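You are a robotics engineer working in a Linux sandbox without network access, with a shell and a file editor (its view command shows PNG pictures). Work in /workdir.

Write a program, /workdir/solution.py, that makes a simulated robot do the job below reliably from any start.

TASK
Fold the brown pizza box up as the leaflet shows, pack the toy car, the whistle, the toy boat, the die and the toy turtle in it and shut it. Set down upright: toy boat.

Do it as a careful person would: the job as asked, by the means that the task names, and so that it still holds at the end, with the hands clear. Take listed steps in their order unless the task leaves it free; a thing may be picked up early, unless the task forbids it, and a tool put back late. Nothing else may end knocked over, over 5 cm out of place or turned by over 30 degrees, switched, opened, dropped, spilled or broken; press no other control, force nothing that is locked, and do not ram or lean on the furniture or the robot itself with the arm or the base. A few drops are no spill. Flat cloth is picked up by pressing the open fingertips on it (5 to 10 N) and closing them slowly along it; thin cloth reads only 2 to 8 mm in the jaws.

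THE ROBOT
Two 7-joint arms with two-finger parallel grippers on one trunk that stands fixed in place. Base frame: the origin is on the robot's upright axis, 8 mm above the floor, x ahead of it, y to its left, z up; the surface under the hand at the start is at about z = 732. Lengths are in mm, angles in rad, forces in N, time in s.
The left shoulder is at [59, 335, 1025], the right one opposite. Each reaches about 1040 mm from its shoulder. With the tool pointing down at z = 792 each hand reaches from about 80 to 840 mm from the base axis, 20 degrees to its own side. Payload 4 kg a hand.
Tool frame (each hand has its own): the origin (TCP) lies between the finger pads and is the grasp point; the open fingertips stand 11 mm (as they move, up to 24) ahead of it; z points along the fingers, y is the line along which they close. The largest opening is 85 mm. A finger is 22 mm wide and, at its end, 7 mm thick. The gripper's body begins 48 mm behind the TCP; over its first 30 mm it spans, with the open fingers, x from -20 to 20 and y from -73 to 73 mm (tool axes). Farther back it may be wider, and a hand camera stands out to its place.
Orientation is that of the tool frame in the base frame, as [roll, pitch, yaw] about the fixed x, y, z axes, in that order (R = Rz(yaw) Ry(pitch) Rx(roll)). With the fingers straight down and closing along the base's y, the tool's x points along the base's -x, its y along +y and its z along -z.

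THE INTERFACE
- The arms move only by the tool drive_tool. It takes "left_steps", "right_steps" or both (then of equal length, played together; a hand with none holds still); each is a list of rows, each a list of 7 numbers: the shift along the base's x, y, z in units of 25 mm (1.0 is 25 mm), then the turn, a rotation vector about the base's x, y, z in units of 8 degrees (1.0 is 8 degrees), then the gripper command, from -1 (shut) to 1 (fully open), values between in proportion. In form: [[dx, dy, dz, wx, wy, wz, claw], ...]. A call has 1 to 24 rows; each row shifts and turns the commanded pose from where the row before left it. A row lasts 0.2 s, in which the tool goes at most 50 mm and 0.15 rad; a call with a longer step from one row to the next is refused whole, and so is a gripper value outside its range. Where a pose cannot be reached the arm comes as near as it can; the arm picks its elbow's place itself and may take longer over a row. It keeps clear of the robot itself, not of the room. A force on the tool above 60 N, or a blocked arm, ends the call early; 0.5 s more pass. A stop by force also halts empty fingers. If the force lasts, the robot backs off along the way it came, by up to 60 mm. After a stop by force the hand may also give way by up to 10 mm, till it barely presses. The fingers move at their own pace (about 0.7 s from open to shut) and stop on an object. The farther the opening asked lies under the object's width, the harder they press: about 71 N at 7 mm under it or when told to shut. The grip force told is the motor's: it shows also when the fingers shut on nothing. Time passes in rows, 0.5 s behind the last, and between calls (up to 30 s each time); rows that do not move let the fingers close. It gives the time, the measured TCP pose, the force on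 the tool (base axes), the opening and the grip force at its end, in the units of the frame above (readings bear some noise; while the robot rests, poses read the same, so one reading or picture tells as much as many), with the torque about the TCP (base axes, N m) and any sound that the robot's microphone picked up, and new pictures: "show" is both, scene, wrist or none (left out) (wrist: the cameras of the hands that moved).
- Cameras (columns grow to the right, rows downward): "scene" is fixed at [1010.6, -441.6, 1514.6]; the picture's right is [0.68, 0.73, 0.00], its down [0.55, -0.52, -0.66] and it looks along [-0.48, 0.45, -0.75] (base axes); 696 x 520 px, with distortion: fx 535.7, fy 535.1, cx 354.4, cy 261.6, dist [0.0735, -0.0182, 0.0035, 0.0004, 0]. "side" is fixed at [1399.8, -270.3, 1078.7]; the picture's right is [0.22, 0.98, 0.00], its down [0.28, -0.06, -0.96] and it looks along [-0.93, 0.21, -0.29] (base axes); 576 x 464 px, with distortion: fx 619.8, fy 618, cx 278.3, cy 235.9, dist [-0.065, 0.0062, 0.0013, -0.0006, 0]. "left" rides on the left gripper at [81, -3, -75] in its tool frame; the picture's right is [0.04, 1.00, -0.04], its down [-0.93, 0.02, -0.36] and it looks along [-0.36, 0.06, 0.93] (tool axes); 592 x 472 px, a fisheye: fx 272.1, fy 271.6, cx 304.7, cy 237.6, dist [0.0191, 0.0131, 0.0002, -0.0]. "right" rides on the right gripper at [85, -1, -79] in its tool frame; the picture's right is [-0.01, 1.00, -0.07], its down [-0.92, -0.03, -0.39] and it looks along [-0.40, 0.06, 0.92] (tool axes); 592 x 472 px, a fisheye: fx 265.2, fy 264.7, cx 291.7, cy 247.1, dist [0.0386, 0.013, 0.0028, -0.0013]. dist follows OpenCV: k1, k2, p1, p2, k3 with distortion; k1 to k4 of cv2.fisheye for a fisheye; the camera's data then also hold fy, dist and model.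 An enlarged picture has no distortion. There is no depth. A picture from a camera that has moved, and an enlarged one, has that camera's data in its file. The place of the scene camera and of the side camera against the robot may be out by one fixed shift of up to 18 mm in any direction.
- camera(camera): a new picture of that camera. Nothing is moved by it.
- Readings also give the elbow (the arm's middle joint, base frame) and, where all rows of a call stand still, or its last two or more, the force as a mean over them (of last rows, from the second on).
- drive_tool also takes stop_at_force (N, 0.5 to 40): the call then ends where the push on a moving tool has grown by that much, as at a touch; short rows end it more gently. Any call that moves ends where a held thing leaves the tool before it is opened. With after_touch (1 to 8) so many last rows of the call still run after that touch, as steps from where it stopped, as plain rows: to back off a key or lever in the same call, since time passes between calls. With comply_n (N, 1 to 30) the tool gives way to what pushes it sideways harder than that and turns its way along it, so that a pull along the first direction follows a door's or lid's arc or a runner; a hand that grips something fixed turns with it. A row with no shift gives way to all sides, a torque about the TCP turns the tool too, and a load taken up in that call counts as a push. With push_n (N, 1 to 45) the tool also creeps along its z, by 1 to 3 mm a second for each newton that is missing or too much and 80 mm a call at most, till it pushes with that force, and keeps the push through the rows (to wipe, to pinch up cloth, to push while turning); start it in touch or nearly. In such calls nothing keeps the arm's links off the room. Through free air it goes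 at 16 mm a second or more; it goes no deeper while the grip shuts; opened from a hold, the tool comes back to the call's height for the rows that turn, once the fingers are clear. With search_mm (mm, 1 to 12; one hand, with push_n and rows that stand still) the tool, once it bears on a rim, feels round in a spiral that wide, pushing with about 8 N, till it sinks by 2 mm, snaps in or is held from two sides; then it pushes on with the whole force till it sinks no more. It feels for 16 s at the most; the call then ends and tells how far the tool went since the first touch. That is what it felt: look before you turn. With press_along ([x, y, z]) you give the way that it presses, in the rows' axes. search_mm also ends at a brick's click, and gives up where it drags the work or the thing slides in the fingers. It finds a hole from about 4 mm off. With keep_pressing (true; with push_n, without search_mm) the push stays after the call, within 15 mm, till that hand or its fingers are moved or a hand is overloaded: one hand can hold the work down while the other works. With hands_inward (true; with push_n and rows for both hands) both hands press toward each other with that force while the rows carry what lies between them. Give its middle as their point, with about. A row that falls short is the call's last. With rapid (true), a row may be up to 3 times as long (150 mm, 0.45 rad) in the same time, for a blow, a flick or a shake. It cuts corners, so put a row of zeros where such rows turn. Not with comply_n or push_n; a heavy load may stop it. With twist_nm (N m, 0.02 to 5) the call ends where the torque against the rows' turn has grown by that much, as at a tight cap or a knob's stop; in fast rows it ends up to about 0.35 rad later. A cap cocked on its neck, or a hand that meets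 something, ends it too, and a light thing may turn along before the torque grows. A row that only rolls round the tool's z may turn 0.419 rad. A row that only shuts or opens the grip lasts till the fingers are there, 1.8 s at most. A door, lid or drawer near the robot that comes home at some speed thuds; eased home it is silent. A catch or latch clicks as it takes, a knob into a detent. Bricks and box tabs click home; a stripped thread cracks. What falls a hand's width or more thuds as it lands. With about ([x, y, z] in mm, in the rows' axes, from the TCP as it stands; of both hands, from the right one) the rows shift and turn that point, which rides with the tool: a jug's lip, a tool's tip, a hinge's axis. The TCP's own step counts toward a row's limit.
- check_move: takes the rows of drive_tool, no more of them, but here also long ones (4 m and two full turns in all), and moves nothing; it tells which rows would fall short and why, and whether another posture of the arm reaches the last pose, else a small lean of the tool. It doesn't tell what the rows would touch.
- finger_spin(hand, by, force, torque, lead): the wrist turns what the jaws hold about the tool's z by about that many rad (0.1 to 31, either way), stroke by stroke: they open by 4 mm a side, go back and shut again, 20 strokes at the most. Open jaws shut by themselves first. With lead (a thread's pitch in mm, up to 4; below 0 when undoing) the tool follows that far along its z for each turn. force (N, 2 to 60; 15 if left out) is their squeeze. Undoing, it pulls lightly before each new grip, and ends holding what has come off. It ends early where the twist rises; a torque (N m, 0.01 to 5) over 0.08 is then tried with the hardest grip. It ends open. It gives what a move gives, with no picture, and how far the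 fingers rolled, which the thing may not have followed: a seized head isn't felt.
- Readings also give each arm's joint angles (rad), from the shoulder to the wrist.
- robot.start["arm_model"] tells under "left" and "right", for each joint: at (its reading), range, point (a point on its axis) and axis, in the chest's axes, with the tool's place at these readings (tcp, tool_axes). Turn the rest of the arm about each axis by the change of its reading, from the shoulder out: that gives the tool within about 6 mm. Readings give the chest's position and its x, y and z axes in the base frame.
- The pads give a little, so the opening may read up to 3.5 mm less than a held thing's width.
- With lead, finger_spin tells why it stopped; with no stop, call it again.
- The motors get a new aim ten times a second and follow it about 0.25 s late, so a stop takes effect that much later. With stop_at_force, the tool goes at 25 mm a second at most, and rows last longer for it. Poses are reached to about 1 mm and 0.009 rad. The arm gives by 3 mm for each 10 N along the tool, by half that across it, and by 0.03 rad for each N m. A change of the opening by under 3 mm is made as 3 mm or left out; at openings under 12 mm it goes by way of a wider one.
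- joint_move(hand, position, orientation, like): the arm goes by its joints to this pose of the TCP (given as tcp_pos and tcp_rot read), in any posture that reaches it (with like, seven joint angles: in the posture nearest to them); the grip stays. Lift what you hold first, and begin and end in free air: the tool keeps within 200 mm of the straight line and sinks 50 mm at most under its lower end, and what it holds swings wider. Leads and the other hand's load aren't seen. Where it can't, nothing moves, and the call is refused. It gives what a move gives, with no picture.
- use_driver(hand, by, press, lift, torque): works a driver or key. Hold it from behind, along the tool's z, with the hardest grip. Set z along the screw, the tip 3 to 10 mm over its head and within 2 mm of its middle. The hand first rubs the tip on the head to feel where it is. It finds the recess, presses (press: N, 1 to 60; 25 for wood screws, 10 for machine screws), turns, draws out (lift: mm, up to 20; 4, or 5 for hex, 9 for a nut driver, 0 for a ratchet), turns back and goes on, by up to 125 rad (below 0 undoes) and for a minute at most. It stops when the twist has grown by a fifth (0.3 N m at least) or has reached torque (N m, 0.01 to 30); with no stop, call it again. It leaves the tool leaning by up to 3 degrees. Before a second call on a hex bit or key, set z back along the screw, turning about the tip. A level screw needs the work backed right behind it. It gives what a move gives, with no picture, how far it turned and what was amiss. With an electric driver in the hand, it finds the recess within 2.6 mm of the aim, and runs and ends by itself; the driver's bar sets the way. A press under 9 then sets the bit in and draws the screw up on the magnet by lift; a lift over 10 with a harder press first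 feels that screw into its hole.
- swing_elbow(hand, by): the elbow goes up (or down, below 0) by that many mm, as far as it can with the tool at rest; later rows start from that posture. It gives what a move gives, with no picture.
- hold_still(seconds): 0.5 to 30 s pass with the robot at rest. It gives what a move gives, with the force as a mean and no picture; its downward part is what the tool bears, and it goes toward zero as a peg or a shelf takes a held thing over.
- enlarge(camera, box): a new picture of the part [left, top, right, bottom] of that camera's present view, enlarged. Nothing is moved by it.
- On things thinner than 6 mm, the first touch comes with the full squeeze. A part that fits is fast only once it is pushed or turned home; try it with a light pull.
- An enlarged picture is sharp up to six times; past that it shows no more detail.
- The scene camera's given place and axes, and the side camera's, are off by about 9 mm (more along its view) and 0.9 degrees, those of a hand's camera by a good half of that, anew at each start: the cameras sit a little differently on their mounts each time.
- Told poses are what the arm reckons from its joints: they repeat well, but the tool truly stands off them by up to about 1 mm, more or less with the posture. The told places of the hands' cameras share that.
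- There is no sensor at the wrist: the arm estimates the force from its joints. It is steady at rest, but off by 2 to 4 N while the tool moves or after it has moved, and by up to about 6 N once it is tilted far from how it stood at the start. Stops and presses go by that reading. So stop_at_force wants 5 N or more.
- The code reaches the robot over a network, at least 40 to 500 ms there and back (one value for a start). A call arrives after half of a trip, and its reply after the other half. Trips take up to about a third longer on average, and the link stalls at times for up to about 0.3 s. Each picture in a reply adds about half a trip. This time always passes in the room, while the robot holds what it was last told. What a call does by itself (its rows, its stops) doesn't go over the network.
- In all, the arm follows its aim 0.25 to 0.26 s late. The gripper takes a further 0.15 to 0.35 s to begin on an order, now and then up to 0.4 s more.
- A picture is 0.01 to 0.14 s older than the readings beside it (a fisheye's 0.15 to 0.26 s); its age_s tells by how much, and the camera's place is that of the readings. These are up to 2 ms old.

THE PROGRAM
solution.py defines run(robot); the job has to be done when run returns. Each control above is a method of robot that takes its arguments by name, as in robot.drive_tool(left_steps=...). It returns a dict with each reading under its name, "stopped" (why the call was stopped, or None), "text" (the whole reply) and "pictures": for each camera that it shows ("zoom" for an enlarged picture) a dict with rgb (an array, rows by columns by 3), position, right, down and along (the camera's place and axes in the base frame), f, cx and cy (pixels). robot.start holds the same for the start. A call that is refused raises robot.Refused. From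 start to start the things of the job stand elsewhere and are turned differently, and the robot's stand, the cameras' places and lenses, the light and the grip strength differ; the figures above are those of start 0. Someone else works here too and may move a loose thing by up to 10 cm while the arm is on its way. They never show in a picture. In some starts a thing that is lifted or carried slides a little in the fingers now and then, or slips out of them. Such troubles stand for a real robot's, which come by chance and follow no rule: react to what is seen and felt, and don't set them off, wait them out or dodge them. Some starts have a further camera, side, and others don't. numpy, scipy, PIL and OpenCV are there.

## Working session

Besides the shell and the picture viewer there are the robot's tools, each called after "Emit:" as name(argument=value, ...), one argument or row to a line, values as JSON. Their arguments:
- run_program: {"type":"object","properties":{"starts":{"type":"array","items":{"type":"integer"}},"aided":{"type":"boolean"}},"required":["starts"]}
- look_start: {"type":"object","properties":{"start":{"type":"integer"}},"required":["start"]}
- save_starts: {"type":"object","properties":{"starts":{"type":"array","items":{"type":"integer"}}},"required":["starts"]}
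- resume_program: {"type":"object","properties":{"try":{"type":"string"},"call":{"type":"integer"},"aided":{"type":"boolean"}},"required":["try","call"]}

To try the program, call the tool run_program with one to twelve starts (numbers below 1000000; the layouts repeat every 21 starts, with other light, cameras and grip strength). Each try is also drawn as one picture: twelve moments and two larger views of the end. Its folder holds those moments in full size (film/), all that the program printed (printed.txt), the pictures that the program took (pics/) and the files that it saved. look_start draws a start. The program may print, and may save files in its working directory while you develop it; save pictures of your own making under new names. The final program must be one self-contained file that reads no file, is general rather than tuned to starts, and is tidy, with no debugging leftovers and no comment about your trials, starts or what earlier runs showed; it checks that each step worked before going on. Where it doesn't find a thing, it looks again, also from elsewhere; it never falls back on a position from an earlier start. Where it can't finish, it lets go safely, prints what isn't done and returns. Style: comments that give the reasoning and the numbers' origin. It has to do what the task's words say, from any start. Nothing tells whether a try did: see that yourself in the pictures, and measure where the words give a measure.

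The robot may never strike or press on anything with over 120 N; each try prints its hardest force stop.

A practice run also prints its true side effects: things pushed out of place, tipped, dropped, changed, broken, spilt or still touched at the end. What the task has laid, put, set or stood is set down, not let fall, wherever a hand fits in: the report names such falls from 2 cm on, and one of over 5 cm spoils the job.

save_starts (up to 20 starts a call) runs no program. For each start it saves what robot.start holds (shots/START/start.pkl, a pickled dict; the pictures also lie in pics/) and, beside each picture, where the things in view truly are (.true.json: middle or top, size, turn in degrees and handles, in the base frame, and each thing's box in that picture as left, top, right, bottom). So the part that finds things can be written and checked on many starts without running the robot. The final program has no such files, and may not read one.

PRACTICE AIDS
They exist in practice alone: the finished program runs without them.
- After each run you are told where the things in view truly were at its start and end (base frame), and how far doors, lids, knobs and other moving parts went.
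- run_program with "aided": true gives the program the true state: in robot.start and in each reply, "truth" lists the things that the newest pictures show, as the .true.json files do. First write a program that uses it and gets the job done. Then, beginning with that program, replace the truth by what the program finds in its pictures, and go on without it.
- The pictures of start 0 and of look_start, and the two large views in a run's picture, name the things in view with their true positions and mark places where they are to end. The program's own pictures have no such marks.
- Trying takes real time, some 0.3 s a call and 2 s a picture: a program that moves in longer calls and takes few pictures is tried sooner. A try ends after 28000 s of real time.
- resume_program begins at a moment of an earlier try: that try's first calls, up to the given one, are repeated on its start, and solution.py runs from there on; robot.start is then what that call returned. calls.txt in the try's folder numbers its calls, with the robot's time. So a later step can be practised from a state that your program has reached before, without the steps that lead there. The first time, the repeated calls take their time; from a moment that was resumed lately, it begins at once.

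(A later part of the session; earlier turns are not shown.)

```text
truly, at the start (base frame, mm): brown pizza box middle [543.0, -174.0, 733.0], turned -97.0 degrees; toy car middle [883.0, 11.0, 742.0], turned -35.0 degrees; brown pizza box inside top [545.0, -174.0, 734.0], turned -97.0 degrees; whistle middle [445.0, 34.0, 740.0], turned 130.0 degrees; toy boat middle [801.0, 19.0, 746.0], turned -142.0 degrees; die middle [924.0, -46.0, 743.0], turned -117.0 degrees; toy turtle middle [330.0, 36.0, 742.0], turned 79.0 degrees; brown pizza box right front ear middle [427.0, -262.0, 733.0], turned to -0.0 degrees (shut 90.0, open 0.0); brown pizza box right side middle [530.0, -275.0, 733.0], turned to 0.0 degrees (shut 90.0, open 0.0); brown pizza box front wall middle [442.0, -161.0, 733.0], turned to -0.0 degrees (shut 90.0, open 0.0); box leaflet middle [723.0, 194.0, 864.0], turned 1.0 degrees; brown pizza box wall top middle [418.0, -158.0, 733.0], turned to 0.0 degrees (shut 90.0, open 0.0); brown pizza box inner wall middle [395.0, -155.0, 733.0], turned to 0.0 degrees (shut 90.0, open 0.0); brown pizza box right back ear middle [631.0, -288.0, 733.0], turned to 0.0 degrees (shut 90.0, open 0.0); brown pizza box back wall middle [644.0, -187.0, 733.0], turned to -0.0 degrees (shut 90.0, open 0.0); brown pizza box left front ear middle [453.0, -60.0, 733.0], turned to -0.0 degrees (shut 90.0, open 0.0)
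truly, at the end (base frame, mm): brown pizza box middle [570.0, -184.0, 733.0], turned 90.0 degrees; toy car middle [522.0, -223.0, 745.0], turned -97.0 degrees; brown pizza box inside top [569.0, -184.0, 734.0], turned 90.0 degrees; whistle middle [528.0, -143.0, 743.0], turned -180.0 degrees; toy boat middle [602.0, -141.0, 749.0], turned 180.0 degrees; die middle [575.0, -178.0, 746.0], turned -61.0 degrees; toy turtle middle [602.0, -222.0, 745.0], turned 2.0 degrees; brown pizza box left side middle [570.0, -265.0, 753.0], turned to 89.7 degrees (shut 90.0, open 0.0); brown pizza box left back ear middle [491.0, -241.0, 753.0], turned to 89.3 degrees (shut 90.0, open 0.0); brown pizza box left lid wing middle [565.0, -260.0, 756.0], turned to 93.1 degrees (shut 90.0, open 0.0); folded orange t-shirt middle [480.0, 425.0, 762.0], turned 93.0 degrees; box leaflet middle [723.0, 194.0, 864.0], turned 1.0 degrees; brown pizza box back wall middle [488.0, -183.0, 753.0], turned to 87.1 degrees (shut 90.0, open 0.0); folded orange t-shirt middle [470.0, 421.0, 741.0], turned 91.0 degrees; brown pizza box lid middle [563.0, -184.0, 771.0], turned to 94.6 degrees (shut 90.0, open 0.0); brown pizza box left front ear middle [648.0, -240.0, 753.0], turned to 89.5 degrees (shut 90.0, open 0.0)
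truly, parts that move: brown pizza box right front ear turns from 90 (shut) to 0 (open) degrees: -0 at the start, -27.9 to 151 on the way, 89.5 at the end; brown pizza box right side turns from 90 (shut) to 0 (open) degrees: 0 at the start, 0 to 146.3 on the way, 88.8 at the end; brown pizza box front wall turns from 90 (shut) to 0 (open) degrees: -0 at the start, -0 to 90.7 on the way, 89.4 at the end; brown pizza box wall top turns from 90 (shut) to 0 (open) degrees: 0 at the start, 0 to 85.7 on the way, 79.1 at the end; brown pizza box inner wall turns from 90 (shut) to 0 (open) degrees: 0 at the start, 0 to 108.8 on the way, 99.8 at the end; brown pizza box right back ear turns from 90 (shut) to 0 (open) degrees: 0 at the start, -27.9 to 157.1 on the way, 90.8 at the end; brown pizza box back wall turns from 90 (shut) to 0 (open) degrees: -0 at the start, -1.4 to 90.1 on the way, 87.1 at the end; brown pizza box left front ear turns from 90 (shut) to 0 (open) degrees: -0 at the start, -23.9 to 150.1 on the way, 89.5 at the end

start 3022: the program ran to its end; ended at 950 s after 573 calls; force stops 0; side effects: none; picture: runs/071_start3022/film.png
truly, at the start (base frame, mm): brown pizza box middle [574.0, -157.0, 737.0], turned -107.0 degrees; toy car middle [316.0, -126.0, 747.0], turned -36.0 degrees; brown pizza box inside top [576.0, -157.0, 738.0], turned -107.0 degrees; whistle middle [500.0, 39.0, 744.0], turned -100.0 degrees; toy boat middle [820.0, 5.0, 750.0], turned 75.0 degrees; die middle [717.0, 36.0, 747.0], turned -127.0 degrees; toy turtle middle [625.0, 6.0, 745.0], turned 122.0 degrees; box leaflet middle [579.0, 181.0, 868.0], turned -4.0 degrees; folded orange t-shirt middle [463.0, 424.0, 766.0], turned 89.0 degrees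; folded orange t-shirt middle [452.0, 420.0, 745.0], turned 87.0 degrees; brown pizza box right front ear middle [445.0, -224.0, 737.0], turned to -0.0 degrees (shut 90.0, open 0.0); brown pizza box right side middle [544.0, -255.0, 737.0], turned to 0.0 degrees (shut 90.0, open 0.0); brown pizza box left front ear middle [504.0, -29.0, 737.0], turned to -0.0 degrees (shut 90.0, open 0.0); brown pizza box front wall middle [476.0, -127.0, 737.0], turned to -0.0 degrees (shut 90.0, open 0.0); brown pizza box wall top middle [453.0, -120.0, 737.0], turned to 0.0 degrees (shut 90.0, open 0.0); brown pizza box inner wall middle [431.0, -113.0, 737.0], turned to 0.0 degrees (shut 90.0, open 0.0)
truly, at the end (base frame, mm): brown pizza box middle [576.0, -173.0, 737.0], turned 90.0 degrees; toy car middle [532.0, -135.0, 750.0], turned 0.0 degrees; brown pizza box inside top [574.0, -173.0, 738.0], turned 90.0 degrees; whistle middle [533.0, -212.0, 747.0], turned -179.0 degrees; toy boat middle [605.0, -205.0, 753.0], turned 11.0 degrees; die middle [559.0, -171.0, 750.0], turned -91.0 degrees; toy turtle middle [606.0, -132.0, 748.0], turned 178.0 degrees; box leaflet middle [579.0, 181.0, 868.0], turned -4.0 degrees; brown pizza box left back ear middle [497.0, -231.0, 757.0], turned to 89.3 degrees (shut 90.0, open 0.0); brown pizza box left lid wing middle [571.0, -250.0, 759.0], turned to 87.4 degrees (shut 90.0, open 0.0); brown pizza box left side middle [576.0, -254.0, 757.0], turned to 89.7 degrees (shut 90.0, open 0.0); folded orange t-shirt middle [463.0, 424.0, 766.0], turned 89.0 degrees; folded orange t-shirt middle [452.0, 420.0, 745.0], turned 87.0 degrees; brown pizza box back wall middle [493.0, -173.0, 757.0], turned to 87.1 degrees (shut 90.0, open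 0.0); brown pizza box lid middle [569.0, -173.0, 775.0], turned to 95.1 degrees (shut 90.0, open 0.0); brown pizza box left front ear middle [654.0, -229.0, 757.0], turned to 89.5 degrees (shut 90.0, open 0.0)
truly, parts that move: brown pizza box right front ear turns from 90 (shut) to 0 (open) degrees: -0 at the start, -18.2 to 151.9 on the way, 89.5 at the end; brown pizza box right side turns from 90 (shut) to 0 (open) degrees: 0 at the start, 0 to 142.4 on the way, 88.8 at the end; brown pizza box left front ear turns from 90 (shut) to 0 (open) degrees: -0 at the start, -9.2 to 154.1 on the way, 89.5 at the end; brown pizza box front wall turns from 90 (shut) to 0 (open) degrees: -0 at the start, -0 to 90.7 on the way, 89.3 at the end; brown pizza box wall top turns from 90 (shut) to 0 (open) degrees: 0 at the start, 0 to 90.9 on the way, 83 at the end; brown pizza box inner wall turns from 90 (shut) to 0 (open) degrees: 0 at the start, 0 to 109 on the way, 95.9 at the end; brown pizza box right back ear turns from 90 (shut) to 0 (open) degrees: 0 at the start, -18.1 to 160.2 on the way, 89.4 at the end; brown pizza box back wall turns from 90 (shut) to 0 (open) degrees: -0 at the start, -1.5 to 90.6 on the way, 87.1 at the end

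start 3023: the program ran to its end; ended at 814 s after 538 calls; force stops 0; side effects: none; picture: runs/071_start3023/film.png
truly, at the start (base frame, mm): brown pizza box middle [644.0, -97.0, 733.0], turned 112.0 degrees; toy car middle [439.0, 25.0, 742.0], turned 47.0 degrees; brown pizza box inside top [642.0, -98.0, 734.0], turned 112.0 degrees; whistle middle [336.0, -20.0, 740.0], turned -28.0 degrees; toy boat middle [567.0, 58.0, 744.0], turned -3.0 degrees; die middle [711.0, 93.0, 744.0], turned 120.0 degrees; toy turtle middle [874.0, 83.0, 741.0], turned 54.0 degrees; box leaflet middle [588.0, 221.0, 864.0], turned 4.0 degrees; brown pizza box lid middle [459.0, -171.0, 733.0], turned to 0.0 degrees (shut 90.0, open 0.0); brown pizza box left lid wing middle [491.0, -258.0, 733.0], turned to 0.0 degrees (shut 90.0, open 0.0); brown pizza box back wall middle [549.0, -135.0, 733.0], turned to -0.0 degrees (shut 90.0, open 0.0); brown pizza box left back ear middle [588.0, -229.0, 733.0], turned to 0.0 degrees (shut 90.0, open 0.0); brown pizza box lid flap middle [373.0, -206.0, 733.0], turned to 0.0 degrees (shut 90.0, open 0.0); brown pizza box right lid wing middle [422.0, -87.0, 733.0], turned to 0.0 degrees (shut 90.0, open 0.0); brown pizza box right back ear middle [512.0, -40.0, 733.0], turned to 0.0 degrees (shut 90.0, open 0.0); brown pizza box left side middle [682.0, -192.0, 733.0], turned to 0.0 degrees (shut 90.0, open 0.0)
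truly, at the end (base frame, mm): brown pizza box middle [585.0, -135.0, 733.0], turned 90.0 degrees; toy car middle [540.0, -97.0, 745.0], turned 1.0 degrees; brown pizza box inside top [583.0, -135.0, 734.0], turned 90.0 degrees; whistle middle [611.0, -95.0, 743.0], turned -1.0 degrees; toy boat middle [542.0, -178.0, 747.0], turned 2.0 degrees; die middle [579.0, -133.0, 747.0], turned 90.0 degrees; toy turtle middle [619.0, -165.0, 744.0], turned 21.0 degrees; box leaflet middle [588.0, 221.0, 864.0], turned 4.0 degrees; brown pizza box left back ear middle [507.0, -194.0, 753.0], turned to 89.6 degrees (shut 90.0, open 0.0); brown pizza box left lid wing middle [580.0, -212.0, 756.0], turned to 91.6 degrees (shut 90.0, open 0.0); brown pizza box left side middle [585.0, -217.0, 753.0], turned to 89.4 degrees (shut 90.0, open 0.0); folded orange t-shirt middle [419.0, 443.0, 762.0], turned 96.0 degrees; folded orange t-shirt middle [410.0, 438.0, 741.0], turned 93.0 degrees; brown pizza box back wall middle [503.0, -135.0, 753.0], turned to 87.1 degrees (shut 90.0, open 0.0); brown pizza box lid middle [578.0, -135.0, 772.0], turned to 94.4 degrees (shut 90.0, open 0.0); brown pizza box left front ear middle [664.0, -192.0, 753.0], turned to 89.5 degrees (shut 90.0, open 0.0)
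truly, parts that move: brown pizza box lid turns from 90 (shut) to 0 (open) degrees: 0 at the start, -1.3 to 94.4 on the way, 94.4 at the end; brown pizza box left lid wing turns from 90 (shut) to 0 (open) degrees: 0 at the start, -0.3 to 157.5 on the way, 91.6 at the end; brown pizza box back wall turns from 90 (shut) to 0 (open) degrees: -0 at the start, -1.6 to 90.1 on the way, 87.1 at the end; brown pizza box left back ear turns from 90 (shut) to 0 (open) degrees: 0 at the start, -24.1 to 158.5 on the way, 89.6 at the end; brown pizza box lid flap turns from 90 (shut) to 0 (open) degrees: 0 at the start, -0.8 to 124.5 on the way, 85.1 at the end; brown pizza box right lid wing turns from 90 (shut) to 0 (open) degrees: 0 at the start, -0.1 to 158.9 on the way, 93.4 at the end; brown pizza box right back ear turns from 90 (shut) to 0 (open) degrees: 0 at the start, -14.5 to 157.4 on the way, 89.4 at the end; brown pizza box left side turns from 90 (shut) to 0 (open) degrees: 0 at the start, 0 to 144.6 on the way, 89.4 at the end

start 3015: the program ran to its end; ended at 961 s after 527 calls; force stops 0; side effects: none; picture: runs/071_start3015/film.png
truly, at the start (base frame, mm): brown pizza box middle [614.0, -146.0, 744.0], turned 131.0 degrees; toy car middle [422.0, -25.0, 753.0], turned 60.0 degrees; brown pizza box inside top [612.0, -147.0, 745.0], turned 131.0 degrees; whistle middle [870.0, -20.0, 752.0], turned -91.0 degrees; toy boat middle [608.0, 47.0, 757.0], turned 179.0 degrees; die middle [930.0, 40.0, 754.0], turned -3.0 degrees; toy turtle middle [473.0, 30.0, 753.0], turned 27.0 degrees; brown pizza box left back ear middle [604.0, -290.0, 744.0], turned to 0.0 degrees (shut 90.0, open 0.0); box leaflet middle [668.0, 208.0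, 875.0], turned 2.0 degrees; brown pizza box back wall middle [536.0, -213.0, 744.0], turned to -0.0 degrees (shut 90.0, open 0.0); brown pizza box left lid wing middle [521.0, -349.0, 744.0], turned to 0.0 degrees (shut 90.0, open 0.0); brown pizza box lid middle [463.0, -277.0, 744.0], turned to -0.0 degrees (shut 90.0, open 0.0); brown pizza box left side middle [680.0, -224.0, 744.0], turned to 0.0 degrees (shut 90.0, open 0.0); brown pizza box right back ear middle [470.0, -136.0, 744.0], turned to 0.0 degrees (shut 90.0, open 0.0); brown pizza box right lid wing middle [400.0, -209.0, 744.0], turned to 0.0 degrees (shut 90.0, open 0.0); brown pizza box lid flap middle [393.0, -337.0, 744.0], turned to 0.0 degrees (shut 90.0, open 0.0)
truly, at the end (base frame, mm): brown pizza box middle [583.0, -160.0, 744.0], turned 91.0 degrees; toy car middle [537.0, -119.0, 756.0], turned 2.0 degrees; brown pizza box inside top [581.0, -160.0, 745.0], turned 91.0 degrees; whistle middle [623.0, -177.0, 755.0], turned -87.0 degrees; toy boat middle [610.0, -120.0, 760.0], turned -177.0 degrees; die middle [586.0, -168.0, 757.0], turned 16.0 degrees; toy turtle middle [537.0, -201.0, 756.0], turned 0.0 degrees; brown pizza box left back ear middle [506.0, -220.0, 764.0], turned to 89.3 degrees (shut 90.0, open 0.0); box leaflet middle [668.0, 208.0, 875.0], turned 2.0 degrees; brown pizza box left lid wing middle [580.0, -238.0, 766.0], turned to 88.7 degrees (shut 90.0, open 0.0); brown pizza box left side middle [585.0, -242.0, 764.0], turned to 89.5 degrees (shut 90.0, open 0.0); folded orange t-shirt middle [506.0, 434.0, 773.0], turned 95.0 degrees; brown pizza box back wall middle [500.0, -162.0, 764.0], turned to 87.0 degrees (shut 90.0, open 0.0); folded orange t-shirt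 middle [496.0, 429.0, 752.0], turned 92.0 degrees; brown pizza box lid middle [576.0, -160.0, 782.0], turned to 95.0 degrees (shut 90.0, open 0.0); brown pizza box left front ear middle [663.0, -214.0, 764.0], turned to 89.5 degrees (shut 90.0, open 0.0)
truly, parts that move: brown pizza box left back ear turns from 90 (shut) to 0 (open) degrees: 0 at the start, -13.7 to 156.3 on the way, 89.3 at the end; brown pizza box back wall turns from 90 (shut) to 0 (open) degrees: -0 at the start, -1.6 to 90.6 on the way, 87 at the end; brown pizza box left lid wing turns from 90 (shut) to 0 (open) degrees: 0 at the start, -0.3 to 151.4 on the way, 88.7 at the end; brown pizza box lid turns from 90 (shut) to 0 (open) degrees: -0 at the start, -0.3 to 95 on the way, 95 at the end; brown pizza box left side turns from 90 (shut) to 0 (open) degrees: 0 at the start, 0 to 140.8 on the way, 89.5 at the end; brown pizza box right back ear turns from 90 (shut) to 0 (open) degrees: 0 at the start, -8.6 to 159.9 on the way, 89.3 at the end; brown pizza box right lid wing turns from 90 (shut) to 0 (open) degrees: 0 at the start, 0 to 149.8 on the way, 88.2 at the end; brown pizza box lid flap turns from 90 (shut) to 0 (open) degrees: 0 at the start, -1.7 to 124.2 on the way, 84.6 at the end

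start 3005: the program ran to its end; ended at 931 s after 558 calls; force stops 0; side effects: none; picture: runs/071_start3005/film.png
truly, at the start (base frame, mm): brown pizza box middle [552.0, -69.0, 739.0], turned 99.0 degrees; toy car middle [439.0, 135.0, 748.0], turned -165.0 degrees; brown pizza box inside top [550.0, -70.0, 740.0], turned 99.0 degrees; whistle middle [284.0, 96.0, 747.0], turned 132.0 degrees; toy boat middle [618.0, 138.0, 752.0], turned 17.0 degrees; die middle [347.0, 74.0, 750.0], turned -146.0 degrees; toy turtle middle [690.0, 159.0, 747.0], turned -110.0 degrees; box leaflet middle [551.0, 313.0, 870.0], turned 7.0 degrees; brown pizza box back wall middle [451.0, -85.0, 739.0], turned to -0.0 degrees (shut 90.0, open 0.0); brown pizza box left back ear middle [468.0, -186.0, 739.0], turned to 0.0 degrees (shut 90.0, open 0.0); brown pizza box lid middle [355.0, -101.0, 739.0], turned to 0.0 degrees (shut 90.0, open 0.0); brown pizza box right back ear middle [436.0, 15.0, 739.0], turned to 0.0 degrees (shut 90.0, open 0.0); brown pizza box left lid wing middle [367.0, -193.0, 739.0], turned to 0.0 degrees (shut 90.0, open 0.0); brown pizza box right lid wing middle [338.0, -10.0, 739.0], turned to 0.0 degrees (shut 90.0, open 0.0); brown pizza box left side middle [568.0, -170.0, 739.0], turned to -0.0 degrees (shut 90.0, open 0.0); brown pizza box right side middle [536.0, 31.0, 739.0], turned to 0.0 degrees (shut 90.0, open 0.0)
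truly, at the end (base frame, mm): brown pizza box middle [599.0, -84.0, 739.0], turned 90.0 degrees; toy car middle [555.0, -47.0, 751.0], turned -171.0 degrees; brown pizza box inside top [597.0, -84.0, 740.0], turned 90.0 degrees; whistle middle [563.0, -124.0, 750.0], turned 180.0 degrees; toy boat middle [633.0, -46.0, 755.0], turned 90.0 degrees; die middle [590.0, -82.0, 753.0], turned 90.0 degrees; toy turtle middle [630.0, -122.0, 750.0], turned 93.0 degrees; box leaflet middle [551.0, 313.0, 870.0], turned 7.0 degrees; brown pizza box left back ear middle [520.0, -142.0, 759.0], turned to 89.4 degrees (shut 90.0, open 0.0); brown pizza box left lid wing middle [594.0, -160.0, 762.0], turned to 92.5 degrees (shut 90.0, open 0.0); brown pizza box left side middle [599.0, -165.0, 759.0], turned to 89.4 degrees (shut 90.0, open 0.0); folded orange t-shirt middle [380.0, 539.0, 768.0], turned 96.0 degrees; brown pizza box back wall middle [516.0, -84.0, 759.0], turned to 87.0 degrees (shut 90.0, open 0.0); folded orange t-shirt middle [371.0, 534.0, 747.0], turned 94.0 degrees; brown pizza box lid middle [592.0, -84.0, 778.0], turned to 94.5 degrees (shut 90.0, open 0.0); brown pizza box left front ear middle [677.0, -139.0, 759.0], turned to 89.5 degrees (shut 90.0, open 0.0)
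truly, parts that move: brown pizza box back wall turns from 90 (shut) to 0 (open) degrees: -0 at the start, -1.6 to 90.6 on the way, 87 at the end; brown pizza box left back ear turns from 90 (shut) to 0 (open) degrees: 0 at the start, -20.7 to 159.3 on the way, 89.4 at the end; brown pizza box lid turns from 90 (shut) to 0 (open) degrees: 0 at the start, -2.1 to 94.5 on the way, 94.5 at the end; brown pizza box right back ear turns from 90 (shut) to 0 (open) degrees: 0 at the start, -17.1 to 158.7 on the way, 89.3 at the end; brown pizza box left lid wing turns from 90 (shut) to 0 (open) degrees: 0 at the start, 0 to 158.5 on the way, 92.5 at the end; brown pizza box right lid wing turns from 90 (shut) to 0 (open) degrees: 0 at the start, 0 to 155.2 on the way, 91.1 at the end; brown pizza box left side turns from 90 (shut) to 0 (open) degrees: -0 at the start, -0 to 143.3 on the way, 89.4 at the end; brown pizza box right side turns from 90 (shut) to 0 (open) degrees: 0 at the start, 0 to 142 on the way, 89.7 at the end

start 3011: the program ran to its end; ended at 808 s after 529 calls; force stops 0; side effects: none; picture: runs/071_start3011/film.png
truly, at the start (base frame, mm): brown pizza box middle [544.0, -66.0, 742.0], turned 106.0 degrees; toy car middle [341.0, 80.0, 752.0], turned -85.0 degrees; brown pizza box inside top [543.0, -67.0, 744.0], turned 106.0 degrees; whistle middle [834.0, -15.0, 750.0], turned 14.0 degrees; toy boat middle [738.0, 101.0, 754.0], turned -169.0 degrees; die middle [765.0, -60.0, 752.0], turned 90.0 degrees; toy turtle middle [505.0, 74.0, 751.0], turned -162.0 degrees; box leaflet middle [646.0, 258.0, 873.0], turned 5.0 degrees; brown pizza box back wall middle [446.0, -95.0, 742.0], turned to -0.0 degrees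 (shut 90.0, open 0.0); brown pizza box left back ear middle [476.0, -193.0, 742.0], turned to 0.0 degrees (shut 90.0, open 0.0); brown pizza box left lid wing middle [377.0, -212.0, 742.0], turned to 0.0 degrees (shut 90.0, open 0.0); brown pizza box lid middle [353.0, -123.0, 742.0], turned to -0.0 degrees (shut 90.0, open 0.0); brown pizza box left side middle [573.0, -164.0, 742.0], turned to 0.0 degrees (shut 90.0, open 0.0); brown pizza box right back ear middle [418.0, 3.0, 742.0], turned to 0.0 degrees (shut 90.0, open 0.0); brown pizza box right side middle [516.0, 32.0, 742.0], turned to 0.0 degrees (shut 90.0, open 0.0); brown pizza box right lid wing middle [325.0, -35.0, 742.0], turned to 0.0 degrees (shut 90.0, open 0.0)
truly, at the end (base frame, mm): brown pizza box middle [599.0, -89.0, 742.0], turned 89.0 degrees; toy car middle [643.0, -54.0, 755.0], turned -92.0 degrees; brown pizza box inside top [597.0, -89.0, 744.0], turned 89.0 degrees; whistle middle [629.0, -125.0, 753.0], turned -2.0 degrees; toy boat middle [561.0, -45.0, 757.0], turned 180.0 degrees; die middle [594.0, -83.0, 755.0], turned 179.0 degrees; toy turtle middle [554.0, -129.0, 754.0], turned -179.0 degrees; box leaflet middle [646.0, 258.0, 873.0], turned 5.0 degrees; folded orange t-shirt middle [459.0, 472.0, 772.0], turned 96.0 degrees; brown pizza box left back ear middle [519.0, -146.0, 763.0], turned to 89.3 degrees (shut 90.0, open 0.0); brown pizza box left side middle [597.0, -171.0, 763.0], turned to 89.5 degrees (shut 90.0, open 0.0); brown pizza box left lid wing middle [593.0, -165.0, 765.0], turned to 93.5 degrees (shut 90.0, open 0.0); folded orange t-shirt middle [450.0, 467.0, 751.0], turned 94.0 degrees; brown pizza box back wall middle [516.0, -88.0, 763.0],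 turned to 87.1 degrees (shut 90.0, open 0.0); brown pizza box lid middle [592.0, -89.0, 781.0], turned to 94.8 degrees (shut 90.0, open 0.0); brown pizza box left front ear middle [676.0, -146.0, 763.0], turned to 89.5 degrees (shut 90.0, open 0.0)
truly, parts that move: brown pizza box back wall turns from 90 (shut) to 0 (open) degrees: -0 at the start, -1.6 to 90.6 on the way, 87.1 at the end; brown pizza box left back ear turns from 90 (shut) to 0 (open) degrees: 0 at the start, -18.7 to 158.6 on the way, 89.3 at the end; brown pizza box left lid wing turns from 90 (shut) to 0 (open) degrees: 0 at the start, 0 to 159.8 on the way, 93.5 at the end; brown pizza box lid turns from 90 (shut) to 0 (open) degrees: -0 at the start, -0.7 to 94.8 on the way, 94.8 at the end; brown pizza box left side turns from 90 (shut) to 0 (open) degrees: 0 at the start, 0 to 142.6 on the way, 89.5 at the end; brown pizza box right back ear turns from 90 (shut) to 0 (open) degrees: 0 at the start, -11.7 to 157.9 on the way, 89.3 at the end; brown pizza box right side turns from 90 (shut) to 0 (open) degrees: 0 at the start, 0 to 139.9 on the way, 89.9 at the end; brown pizza box right lid wing turns from 90 (shut) to 0 (open) degrees: 0 at the start, 0 to 157.1 on the way, 92.3 at the end
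```

```bash
cd /workdir; cat dev/summ.py | head -30; python3 dev/summ.py 071 | cut -c1-220; for d in runs/071_*; do echo -n "$d: "; cat $d/printed.txt | head -3; grep -o "heard: [a-z, ]*" $d/log.txt | paste -sd'|'; done
```

```text
"""summ.py run...: only what is off in the logs"""
import sys,re,glob,numpy as np
for pat in sys.argv[1:]:
  for f in sorted(glob.glob(f'/workdir/runs/{pat}*/log.txt')):
    print('==',f.split('/')[-2]); ag=[]; sc=[]; folds=[]
    for l in open(f):
        l=re.sub(r' +',' ',l.rstrip()).replace('[ ','['); show=False
        if l.startswith('LOOK'):
            a=max(map(float,re.search(r'ag\[([^]]*)\]',l).group(1).split())); ag.append(a)
            m=re.search(r'err\[([^]]*)\] (\S+)',l)
            show=a<42 or 'FAILED' in l or m and (np.hypot(*map(float,m.group(1).split()))>3 or abs(float(m.group(2)))>1.5)
            for n,a,b in re.findall(r' (\S+)=(-?\d+)(?:/(-?\d+))?',l):
                if n!='ba': folds.append(f'{n}={a}'+('/'+b if b else ''))
                elif b and abs(int(a)-int(b))>6: show=True
        elif l.startswith(('TOYS','CAL')):
            m=re.search(r' s(\d\.\d+)',l)
            if m: sc.append(float(m.group(1)))
            bad=[x[0] for x in re.findall(r'((\w+)\[[^]]*\] \S+ err\[([^]]*)\] (\S+) t(\S+))',l) if np.hypot(*map(float,x[2].split()))>4 or abs(float(x[3]))>12 or x[4]!='0']
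            if bad or 'MISSING' in l or m and sc[-1]<0.6: print(' '.join(l.split()[:2]),*bad,l[m.start():] if m else '')
        elif l.startswith(('RETRY','STUCK')) or 'FAILED' in l or l.startswith(' !') and 'click, click' not in l and 'as much as was asked' not in l: show=True
        if show: print(l[:190])
    print('  least ag',min(ag,default=0),'toy',min(sc,default=0),' '.join(folds))
== 071_start3003
TOYS 55  s0.85 MISSING ['toy car']
 plan FAILED take_toy<pack_toy right the right hand has no clear way
RETRY pack_toy ('die',) the right hand has no clear way pack_toy:2022 > take_toy:2002
 ! stopped in row 4 (right hand): the held thing left the tool; the commanded pose is now the measured one
TOYS 534  s0.00 MISSING ['toy car', 'toy boat', 'die', 'toy turtle']
  least ag 46.0 toy 0.0 s+=86 s-=86 be-=90 fe-=86 be+=90 fe+=84 s+=86 s-=90 fr=92 fr=92 fl=56 w+=58 w+=88 w-=58 w-=90 li=92
== 071_start3005
TOYS 56  s0.87 MISSING ['toy car']
RETRY roll_front () the right hand did not get hold of both layers of the front wall roll_front:1625 > pinch:1230
TOYS 437  s0.13 MISSING ['die']
 ! stopped in row 3 (right hand): the held thing left the tool; the commanded pose is now the measured one
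TOYS 554  s0.00 MISSING ['toy car', 'whistle', 'toy boat', 'die', 'toy turtle']
  least ag 45.0 toy 0.0 s-=84 s+=84 be+=92 fe+=84 be-=88 fe-=86 s-=86 s+=90 fr=88 fr=54 s+=90 fr=92 fl=58 w+=58 w+=90 w-=58 w-=90 li=88
== 071_start3006
TOYS 55  s0.83 MISSING ['toy car']
 ! stopped in row 11 (left hand): the held thing left the tool; the commanded pose is now the measured one
RETRY pinch_wing ('left',) it did not come out right
 plan FAILED carry<pack_toy right the right hand has no clear way
RETRY pack_toy ('toy boat',) it did not come out right
TOYS 570  s0.00 MISSING ['toy car', 'toy boat', 'die', 'toy turtle']
  least ag 42.0 toy 0.0 s+=86 s-=86 be-=86 fe-=84 be+=92 fe+=86 s+=86 s-=90 fr=84 fr=92 fl=54 w+=56 w+=84 w+=80 w+=94 w-=58 w-=94 li=92
== 071_start3008
TOYS 55  s0.85 MISSING ['whistle']
TOYS 294  s0.56
TOYS 509  s0.00 MISSING ['toy car', 'toy boat', 'die', 'toy turtle']
  least ag 48.0 toy 0.0 s+=86 s-=86 be-=90 fe-=84 be+=90 fe+=84 s+=86 s-=90 fr=92 fr=90 fl=60 w+=58 w+=90 w-=58 w-=90 li=88
== 071_start3011
TOYS 55  s0.86 MISSING ['toy car']
TOYS 320  s0.56
 ! stopped in row 6 (right hand): the held thing left the tool; the commanded pose is now the measured one
TOYS 525  s0.00 MISSING ['toy car', 'whistle', 'toy boat', 'die', 'toy turtle']
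  least ag 50.0 toy 0.0 s-=84 s+=84 be+=88 fe+=88 be-=90 fe-=84 s-=84 s+=90 fr=90 fr=90 fl=58 w+=60 w+=92 w-=54 w-=94 li=92
== 071_start3015
TOYS 56  s0.89 MISSING ['toy car']
RETRY pinch_wing ('right',) it did not come out right
 ! stopped in row 10 (right hand): the held thing left the tool; the commanded pose is now the measured one
TOYS 523  s0.00 MISSING ['toy car', 'whistle', 'toy boat', 'die', 'toy turtle']
  least ag 48.0 toy 0.0 s-=82 s+=84 be+=90 fe+=86 be-=86 fe-=86 s-=82 s+=88 fr=94 fr=92 fl=58 w+=58 w+=88 w-=58 w-=84 w-=88 li=94
== 071_start3017
TOYS 55  s0.82 MISSING ['toy boat']
TOYS 514  s0.00 MISSING ['toy car', 'toy boat', 'die', 'toy turtle']
  least ag 47.0 toy 0.0 s+=84 s-=84 be-=88 fe-=86 be+=90 fe+=86 s+=84 s-=88 fr=90 fr=94 fl=60 w+=56 w+=92 w-=56 w-=94 li=90
== 071_start3018
TOYS 55  s0.84 MISSING ['whistle']
TOYS 293  s0.28 MISSING ['toy car']
TOYS 509  s0.00 MISSING ['toy car', 'toy boat', 'die', 'toy turtle']
  least ag 46.0 toy 0.0 s+=86 s-=84 be-=90 fe-=86 be+=90 fe+=86 s+=88 s-=90 fr=92 fr=92 fl=64 w+=56 w+=92 w-=56 w-=96 li=94
== 071_start3019
TOYS 57  s0.87 MISSING ['toy car']
RETRY roll_front () the right hand did not get hold of both layers of the front wall roll_front:1625 > pinch:1230
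 ! stopped in row 7 (right hand): the held thing left the tool; the commanded pose is now the measured one
 ! stopped in row 2 (left hand): the held thing left the tool; the commanded pose is now the measured one
 ! stopped in row 2 (right hand): the held thing left the tool; the commanded pose is now the measured one
 ! stopped in row 4 (right hand): the held thing left the tool; the commanded pose is now the measured one
TOYS 593  s0.00 MISSING ['toy car', 'toy boat', 'die', 'toy turtle']
  least ag 45.0 toy 0.0 s+=86 s-=86 be-=92 fe-=86 be+=90 fe+=84 s+=86 s-=90 fr=90 fr=50 s-=90 fr=92 fl=54 w+=58 w+=92 w-=56 w-=92 li=92
== 071_start3020
TOYS 55  s0.00 MISSING ['whistle', 'toy turtle']
TOYS 501  s0.00 MISSING ['toy car', 'toy boat', 'die', 'toy turtle']
  least ag 49.0 toy 0.0 s+=84 s-=84 be-=88 fe-=84 be+=88 fe+=82 s+=86 s-=90 fr=90 fr=92 fl=56 w+=58 w+=88 w-=58 w-=92 li=94
== 071_start3022
TOYS 55  s0.87 MISSING ['whistle']
 ! stopped in row 10 (right hand): the held thing left the tool; the commanded pose is now the measured one
TOYS 569  s0.00 MISSING ['toy car', 'toy boat', 'die', 'toy turtle']
  least ag 44.0 toy 0.0 s+=84 s-=84 be-=88 fe-=88 be+=90 fe+=84 s+=84 s-=92 fr=90 fr=94 fl=56 w+=58 w+=94 w-=56 w-=88 li=92
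== 071_start3023
TOYS 55  s0.85 MISSING ['toy car', 'toy boat']
TOYS 342  s0.36 MISSING ['whistle']
 ! stopped in row 4 (right hand): the held thing left the tool; the commanded pose is now the measured one
TOYS 534  s0.00 MISSING ['toy car', 'toy boat', 'die', 'toy turtle']
  least ag 47.0 toy 0.0 s-=84 s+=84 be+=90 fe+=84 be-=88 fe-=86 s-=86 s+=90 fr=92 fr=90 fl=56 w+=58 w+=92 w-=58 w-=92 li=92
runs/071_start3003: heard: click, click
runs/071_start3005: heard: click, click
runs/071_start3006: heard: click, click
runs/071_start3008: heard: click, click
runs/071_start3011: heard: click, click
runs/071_start3015: heard: click, click
runs/071_start3017: heard: click, click
runs/071_start3018: heard: click, click
runs/071_start3019: heard: click, click
runs/071_start3020: heard: click, click
runs/071_start3022: heard: click, click
runs/071_start3023: heard: click, click
```

```bash
cd /workdir; sed -n '/# --- .*ront/,/def lid_is_flat/p' dev/src/e_job.py; for d in runs/067_start2024 runs/038_start105 runs/041_start1039; do echo == $d; grep -E "ri=" $d/log.txt | sed -E 's/^ *(\[[0-9]+\] [a-z_<]+ [lr]).* g ([0-9.]+) .*(fr=[0-9]+)? (ri=[0-9]+) (in=[0-9]+)?.*/\1 g\2 \4 \5/' | awk '{k=$5 $6} k!=p{print; p=k}' | tail -25 | paste -sd'|' | cut -c1-1500; done
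```

```text
    # --- The front wall -----------------------------------------------------------------

    def roll_front(self):
        """Raise the front wall, roll the inner wall over the ears and press its tabs home.

        The left hand holds its side and tips the blank up on the lid's end, so that the right
        fingers, leaned to make a ramp, get under the front panel. They push it upright and its
        upper half over; then they open astride the wall and pinch the two layers together. The
        pinch is low, as the tabs jam on the base if the inner wall is pushed near its top.
        """
        arms, hand = self.arms, 'right'
        if self.again:
            self.square_side(hand)
        tipped = self.hold_side('left', 30, lambda grip: [
            self.carried(grip, self.box.origin, self.box.yaw, -pitch, 308) for pitch in np.arange(0, 8, 1.5)])
        self.eyes.look({('side', self.own_side('left')[0]): 90})
        box, (side, out) = self.box, self.own_side(hand)

        def on_inner(fold, reach=26):
            """y and z of a point on the inner wall's face. Three quarters of its fold are at
            the rim's first crease, till that is square."""
            (rim_c, rim_s), (c, s) = cos_sin(min(90, 0.75 * fold)), cos_sin(fold)
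            return vec(-HALF + RIM * rim_s + reach * s - 1.5 * c, 1.5 + WALL + RIM * rim_c + reach * c + 1.5 * s)

        def finger_at(y, z, opening=0, lean=0):
            """The pose with the inner finger's tip there."""
            c, s = cos_sin(lean)
            return (box(side * 44, y - c * opening / 2, z + s * opening / 2),
                    leaned(leaned(upright(out), out, 7), box.y, lean), opening)

        rolling = [on_inner(fold, np.interp(fold, (105, 150), (26, 31))) for fold in range(105, 151, 5)]
        together = ([finger_at(y, z, y + 83.5, -6 * (i < 2)) for i, (y, z) in enumerate(rolling)]
                    + [finger_at(opening - 83, 8, opening) for opening in (28, 24, 20, 16, 12)])
        shut = finger_at(FRONT, 8)
        twist = [(shut[0], turn(Z, 38 * side) @ shut[1], 0), shut]

        def from_flat(skew):
            way = towards(out, self.near(), skew)
            lean = 6 * (skew > 20 and self.near() @ box.y > 0)

            def ramp(x, y, z):
                return box(side * x, y, z) - self.near() * 20 * cos_sin(skew)[1], leaned(upright(way), way, 45), 0

            lifting = [ramp(66, -HALF - 9 - 75 * c, max(12, 72 * s - 25.5))
                       for c, s in map(cos_sin, range(38, 87, 8))]
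            astride = ([finger_at(*on_inner(100), opening, 12) for opening in range(0, 45, 4)]
                       + [finger_at(*on_inner(100), 44, less) for less in (6, 0, -6)])
            return [[ramp(115, -155, 70), ramp(105, -155, 12)],
                    [ramp(66, -155, 12)],
                    lifting + [ramp(66, -98, 74), finger_at(*on_inner(0) - (11, 2), 0, lean)],
                    [finger_at(*on_inner(fold) - (7.5, 2), 0, lean) for fold in (20, 40, 60)]
                    + [finger_at(*on_inner(80), 0, 6)] + astride,
                    together + twist]

        def from_half_rolled(lean):
            """Creases that have been folded once are too soft to pull the wall upright. So the
            fingers come open and askew, the outer one 15 mm lower, and that one pushes the wall."""
            axes = leaned(leaned(upright(towards(out, box.y, 35)), out, 25), box.y, lean)
            way = [(box(side * 44, y, z), axes, 64) for y, z in ((-145, 100), (-145, 41), (-80, 41), (-64, 35))]
            return [way[:2], way[2:], together + twist]

        if box.folds['inner']:
            down, over, _ = self.start(hand, from_half_rolled, (0, 6, -6))
            arms.follow(hand, down[1:], step=15)
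        else:
            down, under, up, over, _ = self.start(hand, from_flat, (0, 15, -15, 24, -25))
            arms.follow(hand, down[1:])
            arms.follow('left', tipped[1:], carrying=True)
            arms.follow(hand, under, step=10)
            arms.follow('left', tipped[-2::-1], carrying=True)
            arms.follow(hand, up, step=10)
            self.eyes.look({'front': 88})
            if self.box.folds['front'] < 60:
                raise Failed('the front wall has not come up')
        arms.clicks = 0
        self.box.folds.update(rim=45, inner=42)
        arms.follow(hand, over, step=5)
        arms.follow(hand, together + [shut], step=4)
        if arms.grip(hand, 0) > 11:
            arms.follow(hand, twist)   # a weak grip stalls; twisted, the pads wedge the layers together
        self.pinch(hand, 7, 12, 'both layers of the front wall')
        self.draw_back(hand, 30)
        arms.follow(hand, [finger_at(FRONT, 78), finger_at(FRONT, 52)])
        for depth in (10, 16, 22):   # 17 to 37 N on the wall's top
            if arms.clicks < 2:
                arms.follow(hand, [finger_at(FRONT, 45 - depth)], step=4)
        arms.follow(hand, [finger_at(FRONT, 95)], step=12)
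        self.let_go('left')

    def front_stands(self):
        """Tabs that have not clicked home let the wall spring back to half its angles."""
        if self.arms.clicks < 2:
            self.eyes.look({'front': 50})
            if abs(self.box.folds['front'] - 90) > 6 or not self.again:
                return False
        folds = self.box.folds
        self.box.folds = folds | LOCKED
        self.eyes.look({'front': 90})
        stands = abs(self.box.folds['front'] - 90) <= 10
        self.box.folds = folds | (LOCKED if stands else {'front': 50})
        return stands

    def fold_front(self):
        self.repeat(self.front_stands, self.roll_front)

    # --- Back wall, flap and wings ------------------------------------------------------

    def lid_is_flat(self):
== runs/067_start2024
[312] take_toy r g47.1 ri=80 |  [320]  r [167.7  80.3 106.5] err [ 0.4 -2.1 -0. ] F [-1.7  0.8  1.7] oF [-1.  0.  0.] g 27.6 box[590, -93, 742] 90 t0 ri=80 ba=41 fl=64 s+=90 fe+=90 be+=90 w+=96|  [321]  r [167.8  80.4 106.6] err [ 0.5 -2.   0.1] F [-0.7  0.6  2.1] oF [-0.  0.  0.] g 44.8 box[590, -93, 742] 90 t0 ri=80 ba=41 fl=64 s+=90 fe+=90 be+=90 w+=96|[358] take_toy r g43.5 ri=80 in=99|  [366]  r [  71.5 -228.7  105.8] err [-1.2 -2.5 -1.8] F [ 1.8  0.7 -0.3] oF [0. 1. 1.] g 23.2 box[590, -93, 742] 90 t0 fr=89 ri=80 in=99 s+=90 fe+=90 be+=90 s-=89 fe-=90|  [367]  r [  72.  -229.3  106.7] err [-0.7 -3.1 -0.9] F [0.5 1.2 0.5] oF [0. 1. 2.] g 39.5 box[590, -93, 742] 90 t0 fr=89 ri=80 in=99 s+=90 fe+=90 be+=90 s-=89 fe-=90|[380] take_toy l g43.5 ri=80 in=99|  [394]  l [ 193.9 -145.   107. ] err [ 0.6 -0.9 -0.9] F [ 0.3  0.5 -0.7] oF [1. 1. 1.] g 23.9 box[590, -93, 742] 90 t0 fr=89 ri=80 in=99 s+=90 fe+=90 be+=90 fe-=90 w-=96|  [395]  l [ 193.6 -145.1  107.1] err [ 0.3 -1.  -0.8]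 F [-0.1  0.5  0.6] oF [1. 1. 1.] g 39.5 box[590, -93, 742] 90 t0 fr=89 ri=80 in=99 s+=90 fe+=90 be+=90 fe-=90 w-=96
== runs/038_start105
[175] roll_front<fold_front r g12.4 ri=81 in=98|[176] roll_front<fold_front r g9.2 ri=82 in=99|[178] draw_back<roll_front r g29.5 ri=82 in=97|[199] pinch<turn_round r g9.6 ri=82 in=98|[208] fold_flap<fold_lid r g9.6 ri=83 in=98|[209] fold_flap<fold_lid l g84.8 ri=82 in=98|[215] settle<fold_flap r g22.1 ri=82 in=96|[216] pinch<settle r g9.6 ri=82 in=98|[230] settle<twist_wing r g22.1 ri=82 in=96|[231] pinch<settle r g9.6 ri=82 in=98|[242] settle<pinch_wing r g22.1 ri=82 in=96|[243] pinch<settle r g9.6 ri=82 in=98|[268] settle<twist_wing l g22.1 ri=82 in=97|[269] pinch<settle l g9.6 ri=82 in=99|[280] settle<pinch_wing l g22.1 ri=82 in=97|[281] pinch<settle l g9.6 ri=82 in=99|[286] draw_back<let_go l g25.9 ri=82 in=97|[300] pinch<hold_front l g9.6 ri=82 in=98|[301] pinch_wing<square_wing r g46.4 ri=82 in=99|[307] settle<pinch_wing l g22.1 ri=82 in=97|[308] pinch<settle l g9.6 ri=82 in=99|[313] draw_back<let_go l g25.9 ri=82 in=97|[512] pinch<hold_front l g9.6 ri=82 in=98|[520] tuck_lid<shut r g0.0 ri=82 in=99|[524] draw_back<let_go l g25.9 ri=82 in=97
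== runs/041_start1039
[192] pinch<roll_front r g9.1 ri=71 in=110|[193] draw_back<roll_front r g30.0 ri=73 in=105|[194] draw_back<roll_front r g30.0 ri=74 in=104|[195] roll_front<fold_front r g0.0 ri=75 in=104|[196] roll_front<fold_front r g0.0 ri=81 in=98|[217] pinch<turn_round r g9.6 ri=81 in=99|[218] turn_round<fold_flap r g9.6 ri=81 in=100|[232] settle<fold_flap r g22.1 ri=80 in=98|[233] pinch<settle r g9.6 ri=81 in=100|[238] twist_wing<fold_lid l g84.7 ri=80 in=100|[247] settle<twist_wing r g22.1 ri=80 in=99|[248] pinch<settle r g9.6 ri=80 in=100|[260] settle<pinch_wing r g22.1 ri=80 in=99|[261] pinch<settle r g9.6 ri=80 in=100|[273] draw_back<let_go r g25.9 ri=80 in=101|[285] settle<twist_wing l g22.1 ri=80 in=99|[286] pinch<settle l g9.6 ri=80 in=101|[298] settle<pinch_wing l g22.1 ri=80 in=99|[299] pinch<settle l g9.6 ri=80 in=101|[304] draw_back<let_go l g25.9 ri=80 in=99|[413] take_toy<pack_toy r g42.0 ri=80 |[447] carry<pack_toy r g25.2 ri=80 in=99|[587] pinch<hold_front l g9.6 ri=80 in=100|[594] tuck_lid<shut r g0.0 ri=80 in=101|[598] draw_back<let_go l g25.2 ri=80 in=99
```

View /workdir/runs/071_start3017/film.png

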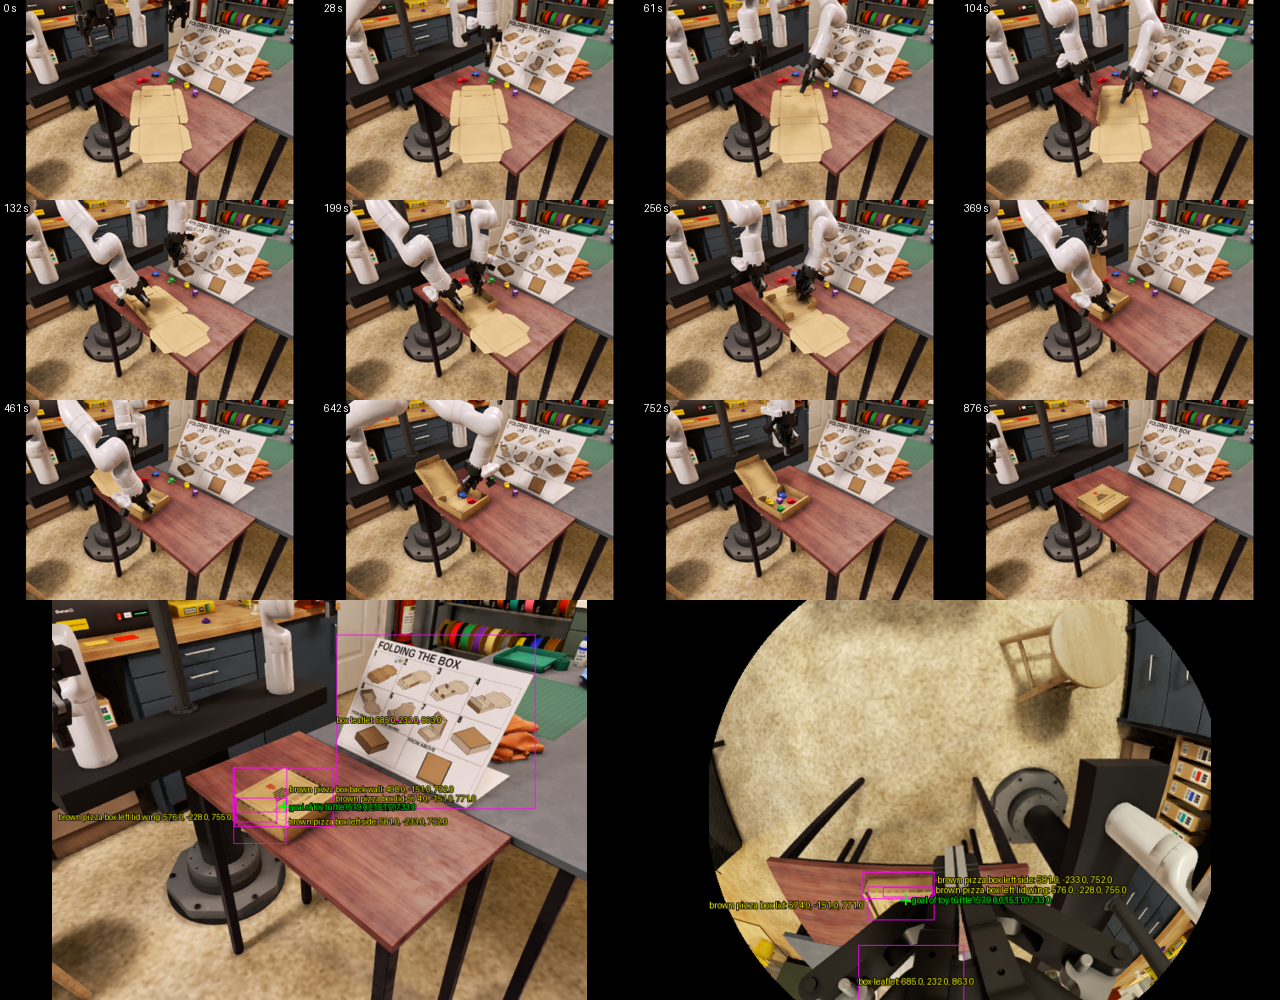

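```bash
cd /workdir; grep -nE "roll_front|LOOK.*fr=|heard" runs/071_start3017/log.txt | tail -14 | sed -E 's/oF \[[^]]*\]//' | cut -c1-170; ls runs/071_start3017 | grep state | paste -sd' ' | cut -c1-400; grep -B2 -A2 -h heard runs/0[345]*/log.txt | grep -E "ri=|heard" | sed -E 's/.*(\[[0-9]+\]).* F \[[^]]* ([-0-9.]+) *\] oF.*(ri=[0-9]+).*/\2N \3/; s/.*heard.*/CLICK/' | paste -sd' ' | cut -c1-1500
```

```text
133:  [177] roll_front<fold_front l [-82.   30.5  14.7] err [ 0.1 -0.6  0.7] F [-0.1  2.4  1.2]  g 2.9 
134:  [178] roll_front<fold_front r [ 45.3 -93.1  73.6] err [1.3 0.9 0.1] F [ 1.7 -1.3  0.4]  g 0.0 
135:LOOK 182 286s cpu1 [ 612.  -136.2  729.7] -102.5 ag[58.] fr=90 
136:  [184] roll_front<fold_front r [ 46.  -69.8  39.6] err [0.9 1.5 0.5] F [1.  0.  3.5]  g 44.4 
137:  [185] roll_front<fold_front r [ 45.4 -77.    9.8] err [0.3 1.3 1.8] F [ 0.7 -1.1  5.4]  g 9.1 
138:  [186] roll_front<fold_front r [ 45.4 -77.    9.8] err [0.3 1.3 1.8] F [ 0.6 -0.9  5.2]  g 9.1 
139:  [187] pinch<roll_front r [ 45.5 -77.1   9.8] err [0.3 1.2 1.8] F [ 0.7 -1.   5.2]  g 9.1 
140:  [188] draw_back<roll_front r [ 46.  -76.4   7.8] err [ 0.9  1.9 -0.2] F [ 0.7 -0.   0.4]  g 30.0 
141:  [189] draw_back<roll_front r [ 55.  -77.4  77.7] err [1.4 0.9 0.2] F [-0.2  1.1 -0.3]  g 30.0 
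142:  [190] roll_front<fold_front r [ 46.4 -77.8  51.6] err [ 1.2  0.6 -0.4] F [ 0.6 -0.4  0.6]  g 0.0 
143:   ! heard: click, click
144:  [191] roll_front<fold_front r [ 45.6 -75.1  45. ] err [ 0.5  3.2 10. ] F [ 2.5 -3.  17.4]  g 0.0 
145:  [192] roll_front<fold_front r [ 46.3 -77.   95.3] err [1.1 1.3 0.3] F [1.  0.2 0.9]  g 0.0 
148:LOOK 198 315s cpu1 [ 612.2 -137.2  729.7] -102.6 ag[59.] fr=94 
state023.pkl state027.pkl state033.pkl state039.pkl state051.pkl state055.pkl state063.pkl state074.pkl state080.pkl state092.pkl state100.pkl state106.pkl state114.pkl state122.pkl state130.pkl state136.pkl state144.pkl state152.pkl state158.pkl state166.pkl state172.pkl state182.pkl state198.pkl state203.pkl state208.pkl state230.pkl state245.pkl state258.pkl state265.pkl state285.pkl state298.p
1.2N ri=77 0.8N ri=77 CLICK 15.9N ri=81 0.7N ri=81 0.3N ri=76 0.N ri=77 CLICK 19.3N ri=83 0.8N ri=83 1.N ri=74 0.4N ri=75 CLICK 17.1N ri=82 -0.3N ri=82 1.N ri=76 16.4N ri=80 CLICK 23.7N ri=81 0.7N ri=81 1.6N ri=94 CLICK 0.3N ri=81 1.N ri=82 1.3N ri=76 2.3N ri=77 CLICK 16.7N ri=81 0.4N ri=81 -0.2N ri=74 0.9N ri=74 CLICK 20.7N ri=85 -2.5N ri=85 2.8N ri=77 2.2N ri=77 CLICK 20.6N ri=81 0.5N ri=81 -0.5N ri=77 -0.8N ri=77 CLICK 14.9N ri=81 -0.8N ri=81 1.8N ri=77 2.5N ri=77 CLICK 20.N ri=82 1.3N ri=82 -1.N ri=76 -0.3N ri=77 CLICK 11.6N ri=81 -0.8N ri=81 -0.7N ri=77 -0.4N ri=77 CLICK 21.1N ri=84 0.5N ri=85 CLICK 0.9N ri=84 1.1N ri=77 0.6N ri=77 CLICK 17.2N ri=81 -0.4N ri=81 0.3N ri=74 -0.4N ri=75 CLICK 15.4N ri=81 -0.3N ri=81 CLICK CLICK CLICK CLICK CLICK CLICK -1.5N ri=74 -1.3N ri=75 CLICK 12.6N ri=81 -0.4N ri=81 -0.9N ri=75 13.2N ri=79 CLICK 20.5N ri=81 -1.9N ri=81 CLICK CLICK CLICK CLICK CLICK
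```

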